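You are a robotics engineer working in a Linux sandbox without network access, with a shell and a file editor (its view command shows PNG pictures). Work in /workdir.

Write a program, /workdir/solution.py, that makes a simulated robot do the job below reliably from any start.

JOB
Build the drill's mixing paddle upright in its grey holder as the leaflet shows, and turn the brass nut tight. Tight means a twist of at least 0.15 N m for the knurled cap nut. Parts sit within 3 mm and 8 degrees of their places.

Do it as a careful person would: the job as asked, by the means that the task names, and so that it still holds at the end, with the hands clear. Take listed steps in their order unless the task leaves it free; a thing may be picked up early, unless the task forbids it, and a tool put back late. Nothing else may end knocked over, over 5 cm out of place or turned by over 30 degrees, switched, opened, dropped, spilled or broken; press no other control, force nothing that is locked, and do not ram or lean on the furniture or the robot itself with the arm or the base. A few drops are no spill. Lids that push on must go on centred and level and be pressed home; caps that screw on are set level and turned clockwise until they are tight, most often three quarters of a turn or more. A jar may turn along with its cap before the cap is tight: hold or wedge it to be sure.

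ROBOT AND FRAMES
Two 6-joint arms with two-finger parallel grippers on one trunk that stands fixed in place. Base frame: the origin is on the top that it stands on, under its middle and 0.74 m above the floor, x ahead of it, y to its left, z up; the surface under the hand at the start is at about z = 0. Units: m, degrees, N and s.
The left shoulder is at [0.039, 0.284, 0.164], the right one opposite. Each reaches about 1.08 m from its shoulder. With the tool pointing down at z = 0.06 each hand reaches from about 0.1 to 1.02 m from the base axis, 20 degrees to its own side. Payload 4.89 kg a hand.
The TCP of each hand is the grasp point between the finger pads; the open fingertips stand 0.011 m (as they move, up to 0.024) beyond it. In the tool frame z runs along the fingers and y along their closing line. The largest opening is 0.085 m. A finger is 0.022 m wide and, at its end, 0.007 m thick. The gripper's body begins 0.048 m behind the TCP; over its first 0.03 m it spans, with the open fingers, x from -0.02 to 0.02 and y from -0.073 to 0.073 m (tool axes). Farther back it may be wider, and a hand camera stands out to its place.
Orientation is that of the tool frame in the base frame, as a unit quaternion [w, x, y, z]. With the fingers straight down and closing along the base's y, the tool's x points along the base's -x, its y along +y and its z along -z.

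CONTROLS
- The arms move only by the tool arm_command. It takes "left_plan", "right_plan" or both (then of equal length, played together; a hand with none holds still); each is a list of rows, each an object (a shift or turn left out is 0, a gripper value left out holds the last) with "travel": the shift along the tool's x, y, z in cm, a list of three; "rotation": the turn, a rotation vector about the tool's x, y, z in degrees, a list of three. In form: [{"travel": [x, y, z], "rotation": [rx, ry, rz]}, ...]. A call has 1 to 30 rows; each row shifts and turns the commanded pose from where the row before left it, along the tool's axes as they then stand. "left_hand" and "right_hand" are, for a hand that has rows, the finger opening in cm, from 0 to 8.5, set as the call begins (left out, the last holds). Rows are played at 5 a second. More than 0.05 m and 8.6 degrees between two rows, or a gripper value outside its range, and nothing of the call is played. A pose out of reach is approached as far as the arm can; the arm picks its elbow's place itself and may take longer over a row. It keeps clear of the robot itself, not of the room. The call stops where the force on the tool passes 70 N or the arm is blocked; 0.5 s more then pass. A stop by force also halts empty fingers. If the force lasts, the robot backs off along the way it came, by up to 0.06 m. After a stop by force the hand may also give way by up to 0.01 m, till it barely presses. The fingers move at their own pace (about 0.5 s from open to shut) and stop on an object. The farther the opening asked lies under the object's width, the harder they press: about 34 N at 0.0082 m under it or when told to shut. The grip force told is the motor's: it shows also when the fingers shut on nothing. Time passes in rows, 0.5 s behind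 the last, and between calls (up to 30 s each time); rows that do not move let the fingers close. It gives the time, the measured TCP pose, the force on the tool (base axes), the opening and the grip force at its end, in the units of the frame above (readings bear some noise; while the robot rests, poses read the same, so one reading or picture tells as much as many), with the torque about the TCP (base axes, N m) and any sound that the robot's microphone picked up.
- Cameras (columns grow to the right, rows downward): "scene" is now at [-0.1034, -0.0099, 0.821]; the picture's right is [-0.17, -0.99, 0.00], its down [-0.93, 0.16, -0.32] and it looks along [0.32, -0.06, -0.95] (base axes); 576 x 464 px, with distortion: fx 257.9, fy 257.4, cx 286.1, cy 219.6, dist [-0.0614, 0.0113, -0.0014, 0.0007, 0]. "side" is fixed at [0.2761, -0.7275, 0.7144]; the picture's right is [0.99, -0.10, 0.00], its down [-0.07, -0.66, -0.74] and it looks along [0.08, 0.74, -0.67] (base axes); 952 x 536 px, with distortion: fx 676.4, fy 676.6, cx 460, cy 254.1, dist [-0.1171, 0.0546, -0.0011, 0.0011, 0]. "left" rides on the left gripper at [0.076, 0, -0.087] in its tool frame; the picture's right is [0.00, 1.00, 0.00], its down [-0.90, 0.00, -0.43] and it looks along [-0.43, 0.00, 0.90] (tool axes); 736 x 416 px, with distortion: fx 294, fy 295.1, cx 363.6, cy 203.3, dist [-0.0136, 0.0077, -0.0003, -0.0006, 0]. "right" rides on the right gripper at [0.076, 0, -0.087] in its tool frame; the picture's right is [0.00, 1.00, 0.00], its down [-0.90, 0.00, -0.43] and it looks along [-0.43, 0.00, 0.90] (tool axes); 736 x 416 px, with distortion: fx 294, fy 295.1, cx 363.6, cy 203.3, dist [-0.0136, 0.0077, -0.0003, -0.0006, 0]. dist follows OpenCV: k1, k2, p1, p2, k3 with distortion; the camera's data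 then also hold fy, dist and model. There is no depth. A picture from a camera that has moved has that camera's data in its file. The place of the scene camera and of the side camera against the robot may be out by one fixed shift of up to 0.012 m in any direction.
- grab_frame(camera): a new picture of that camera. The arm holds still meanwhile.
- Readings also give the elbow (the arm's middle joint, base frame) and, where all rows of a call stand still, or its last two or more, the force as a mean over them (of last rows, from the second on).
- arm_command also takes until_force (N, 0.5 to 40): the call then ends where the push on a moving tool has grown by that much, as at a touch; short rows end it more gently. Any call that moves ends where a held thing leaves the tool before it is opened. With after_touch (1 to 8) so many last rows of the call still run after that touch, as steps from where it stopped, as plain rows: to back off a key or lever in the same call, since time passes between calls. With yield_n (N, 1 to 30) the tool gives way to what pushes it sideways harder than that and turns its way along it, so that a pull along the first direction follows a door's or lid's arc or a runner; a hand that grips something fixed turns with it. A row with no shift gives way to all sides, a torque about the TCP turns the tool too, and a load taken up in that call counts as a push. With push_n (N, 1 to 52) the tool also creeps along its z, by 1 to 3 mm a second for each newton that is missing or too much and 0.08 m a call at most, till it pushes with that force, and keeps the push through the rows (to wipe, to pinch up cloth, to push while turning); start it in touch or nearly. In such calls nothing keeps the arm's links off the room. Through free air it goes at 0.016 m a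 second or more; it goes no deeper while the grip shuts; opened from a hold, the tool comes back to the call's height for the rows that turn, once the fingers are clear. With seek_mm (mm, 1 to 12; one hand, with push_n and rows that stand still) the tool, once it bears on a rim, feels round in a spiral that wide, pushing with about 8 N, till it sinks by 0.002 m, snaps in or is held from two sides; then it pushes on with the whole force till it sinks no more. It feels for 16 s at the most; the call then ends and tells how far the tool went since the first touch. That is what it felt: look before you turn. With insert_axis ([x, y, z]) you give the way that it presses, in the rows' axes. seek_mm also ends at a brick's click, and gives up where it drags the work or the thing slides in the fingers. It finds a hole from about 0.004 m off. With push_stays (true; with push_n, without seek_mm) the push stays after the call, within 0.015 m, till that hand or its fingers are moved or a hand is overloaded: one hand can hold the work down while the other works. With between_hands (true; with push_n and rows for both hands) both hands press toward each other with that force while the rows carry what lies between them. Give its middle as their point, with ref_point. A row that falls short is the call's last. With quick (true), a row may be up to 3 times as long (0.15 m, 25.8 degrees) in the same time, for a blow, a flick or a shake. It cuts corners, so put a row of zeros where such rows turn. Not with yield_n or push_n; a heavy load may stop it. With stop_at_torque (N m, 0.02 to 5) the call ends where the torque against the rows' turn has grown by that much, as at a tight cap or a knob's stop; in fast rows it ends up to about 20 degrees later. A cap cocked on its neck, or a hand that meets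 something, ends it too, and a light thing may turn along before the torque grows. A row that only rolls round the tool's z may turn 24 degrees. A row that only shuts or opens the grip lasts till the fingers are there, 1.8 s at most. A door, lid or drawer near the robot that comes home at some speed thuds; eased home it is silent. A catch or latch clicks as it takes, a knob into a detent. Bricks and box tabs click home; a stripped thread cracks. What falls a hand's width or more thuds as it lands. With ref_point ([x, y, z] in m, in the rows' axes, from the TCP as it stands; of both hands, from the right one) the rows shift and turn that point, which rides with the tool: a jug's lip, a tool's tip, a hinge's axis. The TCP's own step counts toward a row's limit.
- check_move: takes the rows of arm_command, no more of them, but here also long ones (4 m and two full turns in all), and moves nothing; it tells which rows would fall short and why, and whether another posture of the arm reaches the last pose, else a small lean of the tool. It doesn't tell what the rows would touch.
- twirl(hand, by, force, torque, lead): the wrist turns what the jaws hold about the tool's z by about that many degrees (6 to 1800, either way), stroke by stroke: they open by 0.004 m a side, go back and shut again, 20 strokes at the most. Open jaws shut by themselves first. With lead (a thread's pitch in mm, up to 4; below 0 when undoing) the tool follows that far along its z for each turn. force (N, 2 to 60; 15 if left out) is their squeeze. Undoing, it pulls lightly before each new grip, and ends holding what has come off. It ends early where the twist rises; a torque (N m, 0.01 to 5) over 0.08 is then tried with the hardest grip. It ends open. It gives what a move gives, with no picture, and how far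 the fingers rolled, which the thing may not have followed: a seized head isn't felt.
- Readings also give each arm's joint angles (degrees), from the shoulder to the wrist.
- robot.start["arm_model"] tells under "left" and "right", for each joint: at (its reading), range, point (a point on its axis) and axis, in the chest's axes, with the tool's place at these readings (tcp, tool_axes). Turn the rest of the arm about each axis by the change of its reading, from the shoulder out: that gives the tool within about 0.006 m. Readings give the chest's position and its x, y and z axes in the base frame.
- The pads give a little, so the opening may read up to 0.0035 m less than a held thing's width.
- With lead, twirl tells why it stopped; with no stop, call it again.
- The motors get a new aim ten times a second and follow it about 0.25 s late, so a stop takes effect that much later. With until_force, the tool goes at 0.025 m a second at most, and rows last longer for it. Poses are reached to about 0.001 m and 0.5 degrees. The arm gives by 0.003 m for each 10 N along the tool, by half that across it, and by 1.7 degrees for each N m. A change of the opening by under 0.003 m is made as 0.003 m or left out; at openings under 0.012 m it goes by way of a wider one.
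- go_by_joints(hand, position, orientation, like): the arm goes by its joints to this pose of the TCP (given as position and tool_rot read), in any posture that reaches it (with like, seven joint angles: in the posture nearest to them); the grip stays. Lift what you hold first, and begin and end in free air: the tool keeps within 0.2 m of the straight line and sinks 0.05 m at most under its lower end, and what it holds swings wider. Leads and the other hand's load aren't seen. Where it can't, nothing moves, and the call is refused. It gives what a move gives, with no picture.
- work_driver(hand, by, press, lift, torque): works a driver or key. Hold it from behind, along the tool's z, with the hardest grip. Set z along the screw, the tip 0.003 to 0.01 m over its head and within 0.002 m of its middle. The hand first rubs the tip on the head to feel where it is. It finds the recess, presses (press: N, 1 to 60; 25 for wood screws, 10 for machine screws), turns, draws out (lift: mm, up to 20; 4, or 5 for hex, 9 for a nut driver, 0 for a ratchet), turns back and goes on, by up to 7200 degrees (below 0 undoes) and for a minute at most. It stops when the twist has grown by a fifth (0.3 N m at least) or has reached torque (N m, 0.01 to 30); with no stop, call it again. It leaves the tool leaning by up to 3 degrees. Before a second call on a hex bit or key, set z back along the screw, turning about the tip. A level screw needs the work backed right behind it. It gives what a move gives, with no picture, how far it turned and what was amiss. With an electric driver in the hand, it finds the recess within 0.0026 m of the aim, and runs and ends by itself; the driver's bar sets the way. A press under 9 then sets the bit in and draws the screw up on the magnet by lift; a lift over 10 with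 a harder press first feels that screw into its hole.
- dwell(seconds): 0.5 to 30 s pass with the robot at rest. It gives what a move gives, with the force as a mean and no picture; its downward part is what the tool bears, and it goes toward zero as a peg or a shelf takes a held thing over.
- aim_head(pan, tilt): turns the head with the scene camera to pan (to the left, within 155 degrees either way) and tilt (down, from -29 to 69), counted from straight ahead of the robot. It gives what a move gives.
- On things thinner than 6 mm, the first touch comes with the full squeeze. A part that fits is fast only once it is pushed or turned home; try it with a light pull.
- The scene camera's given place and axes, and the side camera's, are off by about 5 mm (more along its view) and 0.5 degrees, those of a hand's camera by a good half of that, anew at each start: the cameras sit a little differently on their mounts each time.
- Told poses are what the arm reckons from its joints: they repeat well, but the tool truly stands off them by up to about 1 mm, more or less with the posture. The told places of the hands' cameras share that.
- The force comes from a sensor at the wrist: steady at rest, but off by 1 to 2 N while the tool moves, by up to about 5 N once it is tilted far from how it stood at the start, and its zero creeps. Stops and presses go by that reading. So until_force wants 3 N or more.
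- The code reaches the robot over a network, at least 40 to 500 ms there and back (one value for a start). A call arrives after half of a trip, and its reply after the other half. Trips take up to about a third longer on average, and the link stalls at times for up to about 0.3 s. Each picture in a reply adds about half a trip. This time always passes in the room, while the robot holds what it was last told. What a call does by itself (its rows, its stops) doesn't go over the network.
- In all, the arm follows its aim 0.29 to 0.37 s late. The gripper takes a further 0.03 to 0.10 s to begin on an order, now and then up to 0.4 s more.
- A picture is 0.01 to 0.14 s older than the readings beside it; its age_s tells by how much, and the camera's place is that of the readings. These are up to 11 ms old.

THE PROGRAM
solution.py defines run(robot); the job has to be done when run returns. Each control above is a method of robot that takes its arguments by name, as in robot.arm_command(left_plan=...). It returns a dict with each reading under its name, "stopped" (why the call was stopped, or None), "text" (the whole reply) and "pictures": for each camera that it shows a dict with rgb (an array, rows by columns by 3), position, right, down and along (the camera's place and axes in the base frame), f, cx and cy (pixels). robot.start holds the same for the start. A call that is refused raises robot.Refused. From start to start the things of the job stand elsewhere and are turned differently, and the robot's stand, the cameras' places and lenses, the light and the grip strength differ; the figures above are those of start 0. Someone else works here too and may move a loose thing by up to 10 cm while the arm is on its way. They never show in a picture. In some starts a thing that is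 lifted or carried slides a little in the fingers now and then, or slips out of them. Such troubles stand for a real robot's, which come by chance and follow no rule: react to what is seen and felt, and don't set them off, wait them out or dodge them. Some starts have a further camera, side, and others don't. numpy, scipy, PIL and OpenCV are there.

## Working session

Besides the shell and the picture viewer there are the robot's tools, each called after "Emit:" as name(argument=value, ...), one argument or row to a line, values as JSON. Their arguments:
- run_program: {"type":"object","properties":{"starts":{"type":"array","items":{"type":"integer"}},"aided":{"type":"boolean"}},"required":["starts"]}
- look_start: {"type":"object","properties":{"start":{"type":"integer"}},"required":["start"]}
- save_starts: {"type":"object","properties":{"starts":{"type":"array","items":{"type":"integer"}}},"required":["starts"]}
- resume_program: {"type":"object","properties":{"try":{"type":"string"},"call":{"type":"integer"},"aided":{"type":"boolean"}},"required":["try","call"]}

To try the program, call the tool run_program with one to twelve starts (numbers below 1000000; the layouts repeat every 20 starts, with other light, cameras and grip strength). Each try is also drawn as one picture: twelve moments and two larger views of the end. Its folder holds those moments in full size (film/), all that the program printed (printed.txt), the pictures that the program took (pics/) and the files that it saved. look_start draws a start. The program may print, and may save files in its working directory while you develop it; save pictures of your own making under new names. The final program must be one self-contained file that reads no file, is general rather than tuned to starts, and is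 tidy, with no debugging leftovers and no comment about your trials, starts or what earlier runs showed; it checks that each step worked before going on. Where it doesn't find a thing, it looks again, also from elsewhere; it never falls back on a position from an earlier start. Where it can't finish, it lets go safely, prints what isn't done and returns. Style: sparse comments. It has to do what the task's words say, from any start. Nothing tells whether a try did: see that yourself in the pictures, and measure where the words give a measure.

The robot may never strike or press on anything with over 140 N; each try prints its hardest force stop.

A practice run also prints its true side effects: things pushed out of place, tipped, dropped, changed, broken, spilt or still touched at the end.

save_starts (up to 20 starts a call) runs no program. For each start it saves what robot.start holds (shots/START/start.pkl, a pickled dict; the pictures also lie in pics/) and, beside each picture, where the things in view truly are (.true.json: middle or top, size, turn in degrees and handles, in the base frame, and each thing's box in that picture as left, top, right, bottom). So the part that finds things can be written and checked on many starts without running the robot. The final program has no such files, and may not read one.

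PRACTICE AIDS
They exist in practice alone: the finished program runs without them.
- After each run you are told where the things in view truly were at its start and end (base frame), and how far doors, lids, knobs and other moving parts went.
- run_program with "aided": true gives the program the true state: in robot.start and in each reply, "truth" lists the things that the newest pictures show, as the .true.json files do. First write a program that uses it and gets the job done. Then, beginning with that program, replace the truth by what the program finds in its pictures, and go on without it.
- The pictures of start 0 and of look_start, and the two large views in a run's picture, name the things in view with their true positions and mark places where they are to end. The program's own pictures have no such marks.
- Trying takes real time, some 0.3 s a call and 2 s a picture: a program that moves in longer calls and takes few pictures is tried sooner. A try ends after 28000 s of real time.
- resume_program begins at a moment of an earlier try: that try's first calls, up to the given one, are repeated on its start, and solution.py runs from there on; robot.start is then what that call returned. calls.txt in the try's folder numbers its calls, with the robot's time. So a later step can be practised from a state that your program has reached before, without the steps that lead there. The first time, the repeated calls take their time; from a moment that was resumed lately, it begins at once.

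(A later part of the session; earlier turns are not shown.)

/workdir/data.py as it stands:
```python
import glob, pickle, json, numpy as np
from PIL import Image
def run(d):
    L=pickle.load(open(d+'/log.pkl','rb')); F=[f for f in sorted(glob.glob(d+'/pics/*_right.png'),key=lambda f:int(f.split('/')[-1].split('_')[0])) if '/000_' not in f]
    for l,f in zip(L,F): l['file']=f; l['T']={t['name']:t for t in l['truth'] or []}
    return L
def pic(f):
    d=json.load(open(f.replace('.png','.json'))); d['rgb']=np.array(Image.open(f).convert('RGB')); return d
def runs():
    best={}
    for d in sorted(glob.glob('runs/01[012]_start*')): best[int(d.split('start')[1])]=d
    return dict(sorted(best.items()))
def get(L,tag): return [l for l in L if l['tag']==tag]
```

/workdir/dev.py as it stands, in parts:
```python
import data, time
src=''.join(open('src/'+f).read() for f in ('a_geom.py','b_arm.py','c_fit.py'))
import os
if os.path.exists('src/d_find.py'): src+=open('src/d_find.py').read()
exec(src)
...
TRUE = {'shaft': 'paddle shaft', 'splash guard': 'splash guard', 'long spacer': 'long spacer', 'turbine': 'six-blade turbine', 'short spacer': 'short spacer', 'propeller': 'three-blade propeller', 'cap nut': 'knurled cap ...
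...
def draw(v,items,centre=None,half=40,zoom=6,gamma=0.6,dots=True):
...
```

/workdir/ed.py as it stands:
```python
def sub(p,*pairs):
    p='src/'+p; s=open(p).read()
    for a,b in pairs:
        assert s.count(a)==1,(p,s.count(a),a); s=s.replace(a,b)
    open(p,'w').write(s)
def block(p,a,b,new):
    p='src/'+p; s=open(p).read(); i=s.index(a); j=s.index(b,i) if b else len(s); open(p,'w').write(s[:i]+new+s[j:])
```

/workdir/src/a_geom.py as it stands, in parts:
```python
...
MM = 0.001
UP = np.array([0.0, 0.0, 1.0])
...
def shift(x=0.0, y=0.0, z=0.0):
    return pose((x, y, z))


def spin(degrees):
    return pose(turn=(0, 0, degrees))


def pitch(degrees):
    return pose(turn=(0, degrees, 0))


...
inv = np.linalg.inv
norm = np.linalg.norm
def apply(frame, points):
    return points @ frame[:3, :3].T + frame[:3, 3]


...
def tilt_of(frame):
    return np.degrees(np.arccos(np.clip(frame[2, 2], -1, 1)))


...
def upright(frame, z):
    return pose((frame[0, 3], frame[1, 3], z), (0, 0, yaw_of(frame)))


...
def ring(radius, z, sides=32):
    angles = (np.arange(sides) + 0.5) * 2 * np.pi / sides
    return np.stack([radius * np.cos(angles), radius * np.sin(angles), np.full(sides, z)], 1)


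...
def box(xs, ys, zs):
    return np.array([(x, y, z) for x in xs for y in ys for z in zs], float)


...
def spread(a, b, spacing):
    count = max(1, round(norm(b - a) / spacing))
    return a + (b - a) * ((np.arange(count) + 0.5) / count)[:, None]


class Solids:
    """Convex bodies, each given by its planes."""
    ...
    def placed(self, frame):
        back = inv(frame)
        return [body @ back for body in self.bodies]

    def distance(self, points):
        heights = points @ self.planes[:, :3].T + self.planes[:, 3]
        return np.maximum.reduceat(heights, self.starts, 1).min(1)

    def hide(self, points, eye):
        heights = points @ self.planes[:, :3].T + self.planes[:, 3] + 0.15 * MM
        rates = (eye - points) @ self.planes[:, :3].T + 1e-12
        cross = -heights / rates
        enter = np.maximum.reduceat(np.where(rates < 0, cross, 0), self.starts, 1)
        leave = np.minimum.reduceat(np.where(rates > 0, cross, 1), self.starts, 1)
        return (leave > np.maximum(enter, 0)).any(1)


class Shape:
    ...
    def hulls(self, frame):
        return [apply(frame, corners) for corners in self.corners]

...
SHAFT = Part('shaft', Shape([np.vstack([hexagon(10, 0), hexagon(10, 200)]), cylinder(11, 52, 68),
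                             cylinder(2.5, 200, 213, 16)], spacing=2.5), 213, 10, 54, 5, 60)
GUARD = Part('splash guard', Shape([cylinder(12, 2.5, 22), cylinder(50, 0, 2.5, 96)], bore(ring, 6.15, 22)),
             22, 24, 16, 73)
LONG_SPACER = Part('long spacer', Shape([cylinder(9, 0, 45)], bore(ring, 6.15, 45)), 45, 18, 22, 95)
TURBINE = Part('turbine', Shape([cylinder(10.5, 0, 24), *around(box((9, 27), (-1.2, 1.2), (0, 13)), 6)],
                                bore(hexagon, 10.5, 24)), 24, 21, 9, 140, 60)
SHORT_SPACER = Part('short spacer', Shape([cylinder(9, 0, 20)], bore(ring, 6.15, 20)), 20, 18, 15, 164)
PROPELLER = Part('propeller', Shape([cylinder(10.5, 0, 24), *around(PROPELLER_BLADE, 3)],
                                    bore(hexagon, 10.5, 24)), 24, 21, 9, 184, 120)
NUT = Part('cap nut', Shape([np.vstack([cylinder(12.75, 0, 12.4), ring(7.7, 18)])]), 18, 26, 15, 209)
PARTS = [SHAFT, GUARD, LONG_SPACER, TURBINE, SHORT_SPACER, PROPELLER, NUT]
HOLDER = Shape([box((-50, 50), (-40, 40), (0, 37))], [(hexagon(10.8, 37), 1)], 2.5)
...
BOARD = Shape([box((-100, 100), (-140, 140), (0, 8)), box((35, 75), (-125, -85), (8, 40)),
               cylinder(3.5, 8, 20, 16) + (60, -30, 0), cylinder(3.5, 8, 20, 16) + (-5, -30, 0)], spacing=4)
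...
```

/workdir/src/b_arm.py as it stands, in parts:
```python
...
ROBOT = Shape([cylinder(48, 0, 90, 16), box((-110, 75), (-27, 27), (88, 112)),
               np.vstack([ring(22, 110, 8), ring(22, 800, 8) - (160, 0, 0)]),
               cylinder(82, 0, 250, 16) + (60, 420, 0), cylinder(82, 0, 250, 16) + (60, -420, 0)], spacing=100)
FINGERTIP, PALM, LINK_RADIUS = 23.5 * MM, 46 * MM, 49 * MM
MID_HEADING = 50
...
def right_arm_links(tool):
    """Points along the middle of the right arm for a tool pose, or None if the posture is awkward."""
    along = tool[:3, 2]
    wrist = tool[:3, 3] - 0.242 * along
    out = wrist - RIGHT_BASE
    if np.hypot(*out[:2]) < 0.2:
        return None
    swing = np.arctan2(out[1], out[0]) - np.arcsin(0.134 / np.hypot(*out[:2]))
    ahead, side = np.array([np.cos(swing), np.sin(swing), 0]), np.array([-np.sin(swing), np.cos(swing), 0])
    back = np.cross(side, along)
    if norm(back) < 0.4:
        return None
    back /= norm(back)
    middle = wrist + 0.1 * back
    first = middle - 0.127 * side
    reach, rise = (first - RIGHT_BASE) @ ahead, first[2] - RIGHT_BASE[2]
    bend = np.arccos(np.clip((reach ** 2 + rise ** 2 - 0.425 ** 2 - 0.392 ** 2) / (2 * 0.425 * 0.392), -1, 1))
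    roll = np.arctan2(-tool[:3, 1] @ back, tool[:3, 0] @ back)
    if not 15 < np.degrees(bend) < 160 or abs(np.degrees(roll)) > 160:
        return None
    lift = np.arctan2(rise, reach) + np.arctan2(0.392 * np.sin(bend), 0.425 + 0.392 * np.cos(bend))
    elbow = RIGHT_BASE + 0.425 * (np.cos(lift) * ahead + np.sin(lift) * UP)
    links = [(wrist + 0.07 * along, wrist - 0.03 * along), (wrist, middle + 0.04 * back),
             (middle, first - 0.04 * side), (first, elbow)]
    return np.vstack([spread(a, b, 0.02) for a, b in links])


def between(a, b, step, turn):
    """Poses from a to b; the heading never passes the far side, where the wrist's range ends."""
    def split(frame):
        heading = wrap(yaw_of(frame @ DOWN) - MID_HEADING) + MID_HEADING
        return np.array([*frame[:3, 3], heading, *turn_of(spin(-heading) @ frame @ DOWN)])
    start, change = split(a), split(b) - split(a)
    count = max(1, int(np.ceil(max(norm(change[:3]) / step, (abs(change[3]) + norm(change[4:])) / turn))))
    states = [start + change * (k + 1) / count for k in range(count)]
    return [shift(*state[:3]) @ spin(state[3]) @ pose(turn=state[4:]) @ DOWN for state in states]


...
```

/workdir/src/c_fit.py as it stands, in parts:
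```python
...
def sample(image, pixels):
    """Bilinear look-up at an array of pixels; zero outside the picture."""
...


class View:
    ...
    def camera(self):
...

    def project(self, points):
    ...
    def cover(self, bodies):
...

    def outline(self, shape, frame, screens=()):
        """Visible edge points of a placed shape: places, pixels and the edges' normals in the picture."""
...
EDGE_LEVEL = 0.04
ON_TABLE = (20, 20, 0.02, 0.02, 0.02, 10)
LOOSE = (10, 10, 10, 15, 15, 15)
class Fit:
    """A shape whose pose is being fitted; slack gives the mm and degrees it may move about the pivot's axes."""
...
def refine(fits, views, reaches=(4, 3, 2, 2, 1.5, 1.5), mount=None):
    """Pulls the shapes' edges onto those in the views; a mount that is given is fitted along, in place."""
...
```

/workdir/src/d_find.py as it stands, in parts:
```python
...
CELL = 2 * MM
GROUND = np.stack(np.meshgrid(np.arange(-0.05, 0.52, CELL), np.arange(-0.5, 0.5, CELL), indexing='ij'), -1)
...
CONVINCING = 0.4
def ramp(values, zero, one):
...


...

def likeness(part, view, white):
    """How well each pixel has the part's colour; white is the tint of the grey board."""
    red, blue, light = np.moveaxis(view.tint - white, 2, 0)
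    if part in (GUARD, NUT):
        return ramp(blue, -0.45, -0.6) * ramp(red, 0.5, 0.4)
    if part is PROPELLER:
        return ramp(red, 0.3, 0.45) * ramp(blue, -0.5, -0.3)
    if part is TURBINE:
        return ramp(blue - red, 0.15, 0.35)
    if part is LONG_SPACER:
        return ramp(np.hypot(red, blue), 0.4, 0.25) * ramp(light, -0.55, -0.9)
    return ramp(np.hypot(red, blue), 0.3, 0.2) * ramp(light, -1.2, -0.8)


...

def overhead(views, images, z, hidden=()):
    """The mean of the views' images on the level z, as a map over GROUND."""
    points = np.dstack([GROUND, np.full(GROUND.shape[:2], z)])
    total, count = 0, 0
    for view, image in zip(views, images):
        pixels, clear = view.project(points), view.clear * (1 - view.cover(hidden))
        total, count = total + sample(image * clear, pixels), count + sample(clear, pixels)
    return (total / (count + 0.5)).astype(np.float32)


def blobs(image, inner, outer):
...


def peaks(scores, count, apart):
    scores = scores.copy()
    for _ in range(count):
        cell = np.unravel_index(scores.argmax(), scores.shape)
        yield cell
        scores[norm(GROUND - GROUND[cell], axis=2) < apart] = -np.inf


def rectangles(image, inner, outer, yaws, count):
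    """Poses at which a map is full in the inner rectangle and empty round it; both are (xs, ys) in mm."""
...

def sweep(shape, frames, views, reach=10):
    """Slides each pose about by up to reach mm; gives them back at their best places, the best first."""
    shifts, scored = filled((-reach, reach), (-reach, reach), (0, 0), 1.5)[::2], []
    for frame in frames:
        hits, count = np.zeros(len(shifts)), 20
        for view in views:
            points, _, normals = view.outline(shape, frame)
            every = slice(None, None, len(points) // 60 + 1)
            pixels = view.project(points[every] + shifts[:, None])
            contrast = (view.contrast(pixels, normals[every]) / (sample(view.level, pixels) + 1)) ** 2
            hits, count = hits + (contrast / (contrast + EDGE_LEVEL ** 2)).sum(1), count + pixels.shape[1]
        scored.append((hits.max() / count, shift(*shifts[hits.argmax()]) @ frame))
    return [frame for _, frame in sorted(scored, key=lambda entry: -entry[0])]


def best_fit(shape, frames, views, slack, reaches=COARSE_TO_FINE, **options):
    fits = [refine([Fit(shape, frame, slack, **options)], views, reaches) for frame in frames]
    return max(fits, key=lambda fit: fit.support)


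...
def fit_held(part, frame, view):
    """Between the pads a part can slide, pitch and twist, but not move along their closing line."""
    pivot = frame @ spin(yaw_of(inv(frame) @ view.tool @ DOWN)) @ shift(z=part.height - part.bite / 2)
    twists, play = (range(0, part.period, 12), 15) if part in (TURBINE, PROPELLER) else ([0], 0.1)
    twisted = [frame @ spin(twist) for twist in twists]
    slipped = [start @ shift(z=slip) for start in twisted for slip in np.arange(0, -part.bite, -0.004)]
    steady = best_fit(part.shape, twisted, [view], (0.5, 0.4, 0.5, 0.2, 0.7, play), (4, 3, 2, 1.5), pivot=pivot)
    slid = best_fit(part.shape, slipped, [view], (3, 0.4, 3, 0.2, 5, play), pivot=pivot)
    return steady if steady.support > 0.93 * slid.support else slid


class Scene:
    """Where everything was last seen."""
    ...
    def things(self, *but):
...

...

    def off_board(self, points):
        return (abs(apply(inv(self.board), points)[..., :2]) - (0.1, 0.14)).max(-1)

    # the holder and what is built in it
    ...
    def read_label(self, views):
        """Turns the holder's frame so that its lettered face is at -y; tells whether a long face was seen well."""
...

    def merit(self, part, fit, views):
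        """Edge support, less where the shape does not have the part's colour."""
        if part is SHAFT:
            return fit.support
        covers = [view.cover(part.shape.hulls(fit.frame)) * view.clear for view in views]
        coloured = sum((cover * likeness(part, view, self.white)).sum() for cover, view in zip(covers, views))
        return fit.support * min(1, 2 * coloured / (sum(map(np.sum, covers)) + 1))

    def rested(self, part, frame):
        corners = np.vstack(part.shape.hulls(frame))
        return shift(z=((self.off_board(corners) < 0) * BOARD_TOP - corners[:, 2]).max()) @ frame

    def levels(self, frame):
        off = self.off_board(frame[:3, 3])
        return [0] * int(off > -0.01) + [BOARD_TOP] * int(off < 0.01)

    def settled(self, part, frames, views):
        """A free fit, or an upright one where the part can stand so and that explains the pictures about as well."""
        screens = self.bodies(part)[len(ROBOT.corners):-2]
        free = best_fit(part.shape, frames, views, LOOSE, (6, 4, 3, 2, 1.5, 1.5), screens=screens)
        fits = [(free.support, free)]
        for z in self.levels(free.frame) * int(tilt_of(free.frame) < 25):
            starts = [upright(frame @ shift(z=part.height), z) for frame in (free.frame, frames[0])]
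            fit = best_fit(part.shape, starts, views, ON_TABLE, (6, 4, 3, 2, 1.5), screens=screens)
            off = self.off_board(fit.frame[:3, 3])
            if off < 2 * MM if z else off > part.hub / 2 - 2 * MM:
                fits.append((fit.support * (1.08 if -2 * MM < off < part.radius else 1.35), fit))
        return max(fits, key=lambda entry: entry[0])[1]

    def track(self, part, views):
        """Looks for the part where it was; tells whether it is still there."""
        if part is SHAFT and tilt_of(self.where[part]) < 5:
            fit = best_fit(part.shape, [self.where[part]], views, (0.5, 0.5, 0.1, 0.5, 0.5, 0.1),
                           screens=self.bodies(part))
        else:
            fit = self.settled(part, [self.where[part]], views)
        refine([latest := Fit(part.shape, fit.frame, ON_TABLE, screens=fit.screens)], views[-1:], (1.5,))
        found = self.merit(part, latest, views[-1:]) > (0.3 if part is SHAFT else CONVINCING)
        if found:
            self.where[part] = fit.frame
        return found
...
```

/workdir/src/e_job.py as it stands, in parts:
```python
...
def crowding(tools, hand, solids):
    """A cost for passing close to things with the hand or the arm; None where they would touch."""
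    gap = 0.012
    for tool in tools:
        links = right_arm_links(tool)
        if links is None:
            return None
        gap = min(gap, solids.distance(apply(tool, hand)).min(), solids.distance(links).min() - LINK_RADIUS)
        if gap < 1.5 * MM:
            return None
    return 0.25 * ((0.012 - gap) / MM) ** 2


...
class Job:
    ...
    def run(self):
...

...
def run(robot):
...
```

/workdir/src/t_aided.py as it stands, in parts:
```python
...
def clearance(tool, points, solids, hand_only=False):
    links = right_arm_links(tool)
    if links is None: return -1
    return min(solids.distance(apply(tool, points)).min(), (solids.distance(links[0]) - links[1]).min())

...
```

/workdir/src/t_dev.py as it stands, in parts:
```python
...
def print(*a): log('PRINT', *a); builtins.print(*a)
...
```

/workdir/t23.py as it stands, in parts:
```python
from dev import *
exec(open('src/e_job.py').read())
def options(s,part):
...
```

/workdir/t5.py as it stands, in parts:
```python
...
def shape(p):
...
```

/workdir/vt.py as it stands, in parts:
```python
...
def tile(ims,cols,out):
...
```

```bash
cd /workdir && python3 - <<'E'
from ed import *
block('b_arm.py',"    links = [(wrist + 0.07","def between",'''    links = [(wrist + 0.07 * along, wrist - 0.02 * along, 0.05), (wrist, middle + 0.02 * back, 0.05),
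             (middle, first, 0.055), (first + 0.055 * (first - elbow), elbow, 0.064)]
    balls = np.array([(*centre, radius) for a, b, radius in links for centre in spread(a, b, 0.02)])
    return balls[:, :3], balls[:, 3]


''')
sub('b_arm.py',("Points along the middle of the right arm","Balls (centres, radii) along the right arm"),("FINGERTIP, PALM, LINK_RADIUS = 23.5 * MM, 46 * MM, 49 * MM","FINGERTIP, PALM = 23.5 * MM, 46 * MM"))
sub('e_job.py',("solids.distance(links).min() - LINK_RADIUS)","(solids.distance(links[0]) - links[1]).min())"))
E
python3 t21.py | grep -v '^   '; (python3 t23.py 5 > /tmp/m5.txt & python3 t23.py 0 > /tmp/m0.txt; wait); paste /tmp/m5.txt /tmp/m0.txt; grep -B3 -A12 'finds no way' runs/017_start21/log.txt | cut -c1-330 | head -8; grep -B12 'finds no way' runs/017_start21/log.txt | cut -c1-400 | head -12
```

```text
 0  0/ 0/  1 |  0/ 0/  0 |  0/ 0/  0 |  0/ 0/  0 |  8/ 3/  9 |  0/ 0/  3 | 16/ 3/ 16 4s
 1  0/ 0/  1 |  0/ 0/  0 |  0/ 0/  0 |  0/ 0/  0 | 16/ 1/ 17 |  0/ 0/  3 | 32/ 1/ 28 4s
 2  0/ 0/  1 |  0/ 0/  0 |  0/ 0/  0 |  0/ 0/  0 |  8/ 1/  8 |  0/ 2/  2 | 16/ 5/ 18 3s
 3  0/ 0/  1 |  0/ 0/  0 |  0/ 0/  0 |  0/ 0/  1 | 16/ 2/ 17 |  0/ 2/  2 |  0/18/ 18 3s
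 4  0/ 0/  1 |  0/ 0/  0 |  0/ 0/  0 |  0/ 0/  0 | 16/ 1/ 15 |  0/ 0/  0 |  8/ 0/ 11 3s
 5  0/ 0/  1 |  0/ 0/  0 |  0/ 0/  1 |  0/ 0/  0 | 24/21/ 42 |  0/ 2/  2 | 16/ 5/ 20 5s
 6  0/ 0/  1 |  0/ 0/  0 |  0/ 0/  0 |  0/ 0/  0 |  8/ 0/  9 |  0/ 0/  0 |  8/23/ 45 3s
 7  0/ 0/  1 |  0/ 0/  0 |  0/ 0/  0 |  0/ 0/  2 |  8/ 0/  7 |  0/ 0/  0 | 16/ 0/ 17 3s
 8  0/ 0/  1 |  0/ 0/  0 |  0/ 0/  0 |  0/ 0/  0 |  8/12/ 20 |  0/ 2/  2 |  8/ 1/  8 4s
 9  0/ 0/  1 |  0/ 0/  0 |  0/ 0/  0 |  8/ 0/  6 |  8/ 0/  7 |  0/ 0/  2 |  0/ 3/  7 2s
10  0/ 0/  1 |  0/ 0/  0 |  0/ 0/  0 |  0/ 0/  0 |  0/ 1/  1 |  0/ 2/  2 | 16/ 0/ 15 3s
11  0/ 0/  1 |  0/ 0/  0 |  0/ 0/  3 |  0/ 0/  0 |  8/ 6/ 13 |  0/ 2/  2 | 16/ 0/ 18 5s
12  0/ 0/  1 |  0/ 0/  0 |  0/ 8/  8 |  0/ 0/  0 | 16/ 3/ 21 |  0/ 2/  2 | 16/ 4/ 18 6s
13  0/ 0/  1 |  0/ 0/  0 |  0/ 1/  2 |  0/ 0/  0 |  0/ 1/  1 |  0/ 2/  2 |  8/ 4/ 11 4s
14  0/ 0/  1 |  0/ 0/  0 |  0/ 0/  0 |  0/ 0/  0 |  8/ 2/  9 |  0/ 2/  3 | 24/ 0/ 20 3s
15  0/ 0/  1 |  0/ 0/  0 |  0/ 0/  0 |  0/ 0/  0 |  0/ 0/  2 |  0/ 2/ 10 | 16/ 0/ 16 3s
16  0/ 0/  1 |  0/ 0/  0 |  0/ 0/  0 |  0/ 0/  0 | 16/ 7/ 24 |  0/ 2/  2 | 16/ 0/ 15 4s
17  0/ 0/  1 |  0/ 0/  0 |  0/ 0/  0 |  0/ 0/  0 |  8/ 0/  6 |  0/ 2/  2 | 24/ 0/ 21 3s
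18  0/ 0/  1 |  0/ 0/  0 |  0/ 8/  9 |  0/ 0/  0 |  8/ 0/  7 |  0/ 2/  2 | 16/ 0/ 18 5s
19  0/ 0/  1 |  0/ 0/  0 |  0/ 0/  0 |  0/ 0/  0 | 16/ 4/ 17 |  0/ 2/  2 | 32/ 1/ 29 5s
holder [ 0.14 -0.18]	holder [ 0.21 -0.21]
0.27   0   2   1   5   4   9   6   7   7   6  10  13	0.27   0   2   1   5   9  17  13  21   #   #   #  29
0.24   #   #   #   #   #  17  12  13  11  15  15  16	0.24   #   #   #   #   #  24  20   #   #   #   #  63
0.21   5   8   #   #   #  15  21  32   #   #  42  26	0.21   5   8   #   #   #  24  22   #   #   #   #   #
0.18   #   #   5  14   7  20   #   #   #   #   X  40	0.18   #   #  11  29  16  20  26  40   #   #   #   #
0.15   #   #   9   8  10  20   #   #   #   #   #  62	0.15   #   #  11  15  15  20  26  34   #   #   #   X
0.12   9  13  14  15  21  42  48   #   #   #   #   X	0.12   9  13  14  21  21  42  28  31  37   X  52  63
0.09  13  17  22  29  33  52  52   #   #   #   X   X	0.09  13  17  25  31  36   X  19  24  29  30  37  43
0.06  15   #   #   #  82   X  31   #  51  43  43  44	0.06  15   #   #   #   X   X  14  17  20  24  31  36
0.03   #   #   #   #   #   X  43  23  25  31  30  37	0.03   #   #   #   #   #   X  12  16  16  22  29  36
0.00   #   #   #   #   #  41  30  18  19  24  30  36	0.00   #   #   #   #   #  25   6  14  15  20  27  34
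track_holder True [ 198.9 -210.4    0. ] tilt 0.0 yaw 135.1 | [0.2, -0.211, 0.019]
   #159 check right hand would fall short: row 5, 6 (row 5: joint 6 at its end (1 is at the shoulder); short by 0.006 m and 15.0 degrees; another posture of the arm reaches the last pose)
   #160 check right hand would fall short: row 6, 7 (row 6: joint 6 at its end (1 is at the shoulder); short by 0.016 m and 12.0 degrees; another posture of the arm reaches the last pose)
PRINT propeller: the arm finds no way; trying again
   #161 t208   [ 293.  -175.   300.2] tilt 0.6 yaw -24.6 F [-0.7, 0.4, -0.7] M [-0.07, -0.1, 0.0] op 0.0204 
   #164 t212   [206.1 298.2  86.8] tilt 0.6 yaw 49.4 F [-0.3, 0.1, 0.1] M [0.0, -0.01, 0.01] op 0.0204 
   #165 t215  {'until_force': 4} [206.2 299.7  38.2] tilt 0.6 yaw 49.4 F [-0.5, 0.1, 0.1] M [-0.01, -0.06, 0.02] op 0.0204 stopped in row 14 (right hand): the force on the tool changed by as much as was asked; the commanded pose now lies on the row's line, as far along as the tool got
   #166 t217  {'right_hand': 3.5000000000000004} [206.2 299.7  38.2] tilt 0.6 yaw 49.4 F [-0.4, -0.3, -0.8] M [0.03, -0.03, 0.01] op 0.0356 
track propeller True c [134.2  67.6  20. ] yaw 38.3 tilt 0.0 | true c [137.  69.  20.] yaw 38.0 tilt 0
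   #151 t199  {'until_force': 6} [134.3  68.4  46. ] tilt 0.3 yaw -1.5 F [-0.4, 0.0, -0.1] M [0.01, -0.06, 0.02] op 0.0376 
   #152 t200  {'right_hand': 0} [134.4  68.3  46.2] tilt 0.5 yaw -1.5 F [-0.1, 0.3, -0.2] M [-0.02, -0.04, 0.01] op 0.0204 
   #153 t201   [134.3  68.1  64.1] tilt 0.2 yaw -1.5 F [-1.1, -0.3, -1.0] M [0.05, -0.13, -0.02] op 0.0204 
   #154 t203   [134.6  67.7 299.7] tilt 0.2 yaw -1.5 F [-0.5, 0.2, -1.5] M [-0.03, -0.06, -0.01] op 0.0204 
   #157 t206   [ 292.8 -175.   298.2] tilt 0.6 yaw -24.6 F [-0.6, 0.8, -0.7] M [-0.11, -0.08, 0.02] op 0.0204 
   #158 look 33
  held support 0.64 steady shift [-0.5  0.7 -0.4] turn [ -0.4   0.  120.6]
check_grip c [ 293.4 -174.4  272.4] yaw 135.8 tilt 0.3 | true c [ 296. -174.  272.] yaw 16.0 tilt 0
track_holder True [ 198.9 -210.4    0. ] tilt 0.0 yaw 135.1 | [0.2, -0.211, 0.019]
   #159 check right hand would fall short: row 5, 6 (row 5: joint 6 at its end (1 is at the shoulder); short by 0.006 m and 15.0 degrees; another posture of the arm reaches the last pose)
   #160 check right hand would fall short: row 6, 7 (row 6: joint 6 at its end (1 is at the shoulder); short by 0.016 m and 12.0 degrees; another posture of the arm reaches the last pose)
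```

```bash
cd /workdir && cp -r src src_017 && python3 - <<'E'
from ed import *
sub('a_geom.py',('''    def hide(self, points, eye):''','''    def tops(self, points):
        """The heights at which plumb lines through the points meet a body, or else the table."""
        rates = self.planes[:, 2] + 1e-12
        cross = -(points[:, :2] @ self.planes[:, :2].T + self.planes[:, 3]) / rates
        top = np.minimum.reduceat(np.where(rates > 0, cross, 1), self.starts, 1)
        bottom = np.maximum.reduceat(np.where(rates < 0, cross, 0), self.starts, 1)
        return np.where(top > bottom, top, 0).max(1).round(4)

    def hide(self, points, eye):'''))
block('d_find.py',"def likeness(","def overhead(",'''def thin_things(view, morphology):
    disc = cv2.getStructuringElement(cv2.MORPH_ELLIPSE, (13, 13))
    return ramp(cv2.morphologyEx(view.tint[..., 2], morphology, disc), 0.06, 0.3)


def likeness(part, view, white):
    """How well each pixel has the part's colour; white is the tint of the grey board."""
    red, blue, light = np.moveaxis(view.tint - white, 2, 0)
    if part is SHAFT:
        return np.maximum(thin_things(view, cv2.MORPH_TOPHAT), thin_things(view, cv2.MORPH_BLACKHAT))
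    if part in (GUARD, NUT):
        return ramp(blue, -0.45, -0.6) * ramp(red, 0.5, 0.4)
    if part is PROPELLER:
        return ramp(red, 0.3, 0.45) * ramp(blue, -0.5, -0.3)
    if part is TURBINE:
        return ramp(blue - red, 0.15, 0.35)
    if part is LONG_SPACER:
        return ramp(np.hypot(red, blue), 0.4, 0.25) * ramp(light, -0.55, -0.9)
    return ramp(np.hypot(red, blue), 0.3, 0.2) * ramp(light, -1.2, -0.8)


''')
block('d_find.py',"def sweep(","def best_fit(",'''def sweep(shape, frames, views, heights=(0,)):
    """Slides each pose about by up to a centimetre; gives them back at their best places, the best first."""
    steps = np.arange(-10, 10.1, 1.5)
    shifts, scored = box(steps, steps, heights) * MM, []
    for frame in frames:
        hits, count = np.zeros(len(shifts)), 20
        for view in views:
            points, _, normals = view.outline(shape, frame)
            every = slice(None, None, len(points) // 60 + 1)
            pixels = view.project(points[every] + shifts[:, None])
            contrast = (view.contrast(pixels, normals[every]) / (sample(view.level, pixels) + 1)) ** 2
            hits, count = hits + (contrast / (contrast + EDGE_LEVEL ** 2)).sum(1), count + pixels.shape[1]
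        scored.append((hits.max() / count, shift(*shifts[hits.argmax()]) @ frame))
    return [frame for _, frame in sorted(scored, key=lambda entry: -entry[0])]


''')
sub('d_find.py',('''    twists, play = (range(0, part.period, 12), 15) if part in (TURBINE, PROPELLER) else ([0], 0.1)
''','''    twists, play = (range(-24, 25, 12), 15) if part in (TURBINE, PROPELLER) else ([0], 0.1)
'''),
('''    def off_board(self, points):
        return (abs(apply(inv(self.board), points)[..., :2]) - (0.1, 0.14)).max(-1)
''','''    def levels(self, frame, radius):
        """The heights of the table, board, holder or guard disc on a ring round the frame."""
        bodies = BOARD.solids.placed(self.board)[:2] + HOLDER.solids.placed(self.holder)
        bodies += GUARD.shape.solids.placed(self.where[GUARD])[1:] if GUARD in self.built else []
        return np.unique(Solids(bodies).tops(frame[:3, 3] + ring(radius, 0, 12)))
'''))
block('d_find.py',"    def merit(self",None,'''    def merit(self, part, fit, views):
        """Edge support, less where the shape does not have the part's colour."""
        covers = [view.cover(part.shape.hulls(fit.frame)) * view.clear for view in views]
        coloured = sum((cover * likeness(part, view, self.white)).sum() for cover, view in zip(covers, views))
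        return fit.support * (1 if part is SHAFT else min(1, 2 * coloured / (sum(map(np.sum, covers)) + 1)))

    def settled(self, part, frames, views):
        """A free fit, or an upright one where the part can stand so and that explains the pictures about as well."""
        screens = self.bodies(part)[len(ROBOT.corners):-2]
        free = best_fit(part.shape, frames, views, LOOSE, (6, 4, 3, 2, 1.5, 1.5), screens=screens)
        fits = [(free.support, free)]
        for z in self.levels(free.frame, 0.01) if tilt_of(free.frame) < (4 if part is SHAFT else 25) else ():
            starts = [upright(frame @ shift(z=part.height), z) for frame in (free.frame, frames[0])]
            fit = best_fit(part.shape, starts, views, ON_TABLE, (6, 4, 3, 2, 1.5), screens=screens)
            middle, hub, rim = (self.levels(fit.frame, r) for r in (2 * MM, part.hub / 2 - 2 * MM, part.radius))
            if middle.max() == z >= hub.max():
                fits.append((fit.support * (1.35 if middle.min() == rim.max() else 1.08), fit))
        return max(fits, key=lambda entry: entry[0])[1]

    def track(self, part, views):
        """Looks for the part where it was; tells whether the last view still has it there."""
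        if part is SHAFT and tilt_of(self.where[part]) < 8:
            fit = best_fit(part.shape, [self.where[part]], views, (0.5, 0.5, 0.1, 1, 1, 0.1), screens=self.bodies(part))
        else:
            fit = self.settled(part, [self.where[part]], views)
        latest = refine([Fit(part.shape, fit.frame, ON_TABLE, screens=fit.screens)], views[-1:], (1.5,))
        found = self.merit(part, latest, views[-1:]) > (0.3 if part is SHAFT else CONVINCING)
        if found:
            self.where[part] = fit.frame
        return found

    def votes(self, part, views, heights, open_tops=()):
        """Maps of where the views agree on the part's colour, one for each height."""
        images = [likeness(part, view, self.white) for view in views]
        if part is SHORT_SPACER:
            images = [image * thin_things(view, cv2.MORPH_TOPHAT) for image, view in zip(images, views)]
        hidden = [hull for shape, frame in self.things(part) if shape not in open_tops for hull in shape.hulls(frame)]
        return np.array([overhead(views, images, z, hidden + BOARD.hulls(self.board)[1:2]) for z in heights])

    def upright_guesses(self, part, views):
        heights = (0.06, 0.1, 0.14, 0.18) if part is SHAFT else (0.02,)
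        scores = round_blobs(self.votes(part, views, heights).mean(0), 0.006 if part is SHAFT else part.radius)
        for cell in peaks(scores, 6, 0.02):
            spot = shift(*GROUND[cell])
            if scores[cell] > 0.03:
                twists = range(0, part.period or 1, 10)
                yield [spot @ shift(z=z) @ spin(twist) for z, twist in product(self.levels(spot, 0.01), twists)]

    def fallen_guesses(self, part, views):
        heights = np.arange(0.01, 0.101, 0.01)
        open_tops = {HOLDER, GUARD.shape} - {{NUT: GUARD.shape, LONG_SPACER: HOLDER}.get(part)}
        maps = self.votes(part, views, heights, open_tops)
        if part is SHAFT:
            rod = ((-100, 100), (-6, 6)), ((-100, 100), (-20, 20))
            for frame in rectangles(maps[:3].mean(0), *rod, range(0, 180, 2), 3):
                yield [frame @ shift(along, 0, 0.012 + abs(rise) / 500) @ spin(end) @ pitch(90 + rise) @ spin(30)
                       @ shift(z=-part.height / 2)
                       for end, along, rise in product((0, 180), (-0.04, -0.02, 0, 0.02, 0.04), range(-18, 19, 3))]
            return
        scores = np.array([round_blobs(votes, part.radius) for votes in maps])
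        for cell in peaks(scores.max(0), 3, 0.02):
            spot = shift(*GROUND[cell], heights[scores[(..., *cell)].argmax()])
            yield [spot @ spin(yaw) @ pitch(tilt) @ spin(twist - yaw * np.sign(90 - tilt)) @ shift(z=-part.height / 2)
                   for tilt in np.linspace(0, 180, 9) for twist in range(0, part.period or 1, 20)
                   for yaw in np.linspace(0, 360, int(1 + 17 * np.sin(np.radians(tilt))), endpoint=False)]

    def search(self, part, views, fallen=False):
        """Looks for the part everywhere, upright or fallen over; tells whether it was found."""
        best = (CONVINCING, None)
        for frames in (self.fallen_guesses if fallen else self.upright_guesses)(part, views):
            middle = apply(frames[0], UP[None] * part.height / 2)
            nearest = sorted(views, key=lambda view: -sample(view.clear, view.project(middle))[0]
                             / norm(view.camera[:3, 3] - middle))
            if fallen:
                frames = sweep(part.shape, frames, nearest[:3], (-7, 0, 7))[:8]
            else:
                frames = sweep(part.shape, frames, nearest[:6])[:2]
            fit = self.settled(part, frames, views)
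            best = max(best, (self.merit(part, fit, views), fit), key=lambda entry: entry[0])
            if best[0] > 0.55:
                break
        if best[1]:
            self.where[part] = best[1].frame
        return best[1] is not None
''')
sub('d_find.py',('''def peaks(scores''','''def round_blobs(image, radius):
    span = np.arange(-32, 33) * CELL
    distance = np.hypot(span, span[:, None])
    return blobs(image, distance < 0.9 * radius, distance < radius + 0.014)


def peaks(scores'''))
E
cat > t25.py <<'E'
from dev import *
import sys
from PIL import Image
def tours(L):
    idx=[i for i,l in enumerate(L) if l['tag']=='tour']; out=[]
    for i in idx:
        if out and out[-1][-1]==i-1 and len(out[-1])<6: out[-1].append(i)
        else: out.append([i])
    return out
def scene_at(d,n):
    L=data.run(d); T=tours(L); m=np.eye(4)
    v0=[view(L[i],m) for i in T[0]]; s=Scene(v0,m); s.read_label(v0)
    return L,s,[view(L[i],m) for i in T[n]],{k:t for i in T[n] for k,t in L[i]['T'].items()}
def test(d,n,part,built=0):
    L,s,V,T=scene_at(d,n)
    for p in PARTS[:built]: s.where[p]=s.holder@shift(z=p.seat); s.built.append(p)
    s.where.pop(part,None); old=Scene.merit; ms=[]
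    def merit(self,p,f,v): m=old(self,p,f,v); ms.append('%.2f@%s/%.0f'%(m,(apply(f.frame,UP*p.height/2)*1000).round(),tilt_of(f.frame))); return m
    Scene.merit=merit; t=time.time(); a=s.search(part,V); ms.append('|'); b=s.search(part,V,True); Scene.merit=old
    tr=T.get(TRUE[part.name]); print(d,part.name,a,b,'%.0fs'%(time.time()-t),'true',tr and (tr['centre'],tr['tilt']),'\n   ',' '.join(ms),flush=True)
    if part in s.where:
        c=apply(s.where[part],UP*part.height/2); v=min(V,key=lambda v:norm(v.project(c)-(368,130)))
        return draw(v,[(part.shape,s.where[part])],c,half=120 if part is SHAFT else 60,zoom=2 if part is SHAFT else 4)
if __name__=='__main__':
    cases=[('runs/016_start16',1,SHAFT,0),('runs/015_start8',1,SHAFT,0),('runs/016_start11',1,SHAFT,0),('runs/016_start13',1,TURBINE,3),('runs/016_start14',1,GUARD,1),('runs/016_start15',2,SHORT_SPACER,4)]
    ims=[test(*c) for c in cases]; tile([i for i in ims if i is not None],3,'v/a.png')
E
python3 t25.py
```

```text
runs/016_start16 shaft False True 12s true ([0.192, -0.08, 0.009], 93) 
    0.18@[320. 160. 106.]/0 0.15@[318.  78. 107.]/0 0.15@[309. 208. 107.]/0 0.20@[322.  40. 107.]/0 0.18@[322.  93. 107.]/0 0.17@[320. 136. 106.]/0 | 0.32@[310.  80.  20.]/91 0.45@[192. -80.  10.]/90 0.38@[309. 145.   3.]/90
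runs/015_start8 shaft True True 10s true ([0.24, -0.206, 0.106], 0) 
    0.59@[ 240. -206.  106.]/0 | 0.22@[ 247. -239.   27.]/78 0.22@[ 234. -177.   41.]/77 0.53@[373. 128.   6.]/89
runs/016_start11 shaft False True 13s true ([0.225, -0.03, 0.114], 0) 
    0.34@[224. -30. 146.]/0 0.16@[231. -46. 146.]/0 0.13@[263. -82. 106.]/0 0.15@[281.  25. 107.]/0 0.17@[ 68.  32. 109.]/2 0.24@[217. -38. 147.]/0 | 0.50@[362.  90.   1.]/90 0.24@[164. -62.  11.]/85 0.49@[365. 129.   1.]/90
runs/016_start13 turbine False True 8s true ([0.056, 0.299, 0.012], 180) 
    0.38@[ 56. 299.  12.]/0 0.08@[ 58. 282.  12.]/0 0.22@[ 48. 288.  17.]/14 0.14@[ 68. 309.  12.]/0 0.38@[ 56. 299.  12.]/0 0.38@[ 56. 299.  12.]/0 | 0.63@[ 56. 299.  13.]/179
runs/016_start14 splash guard True True 5s true ([0.173, -0.005, 0.038], 24) 
    0.37@[178.  -7.  30.]/10 0.42@[176.  -8.  33.]/17 0.26@[174.  -0.  29.]/18 0.31@[171.  -3.  33.]/23 0.32@[179.  -9.  23.]/5 0.31@[180.  -9.  23.]/5 | 0.72@[180.  -8.  21.]/155
runs/016_start15 short spacer False True 6s true ([-0.006, -0.62, 0.009], 90) 
    0.25@[ 242. -106.   11.]/8 0.14@[95. 14. 12.]/22 0.20@[ 217. -105.   12.]/7 0.33@[363.  51.   7.]/18 0.17@[ 375. -134.   10.]/0 0.14@[ 387. -199.   10.]/0 | 0.42@[ 210. -229.    1.]/123 0.31@[ 246. -238.    1.]/123 0.44@[ 236. -105.    4.]/92
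```

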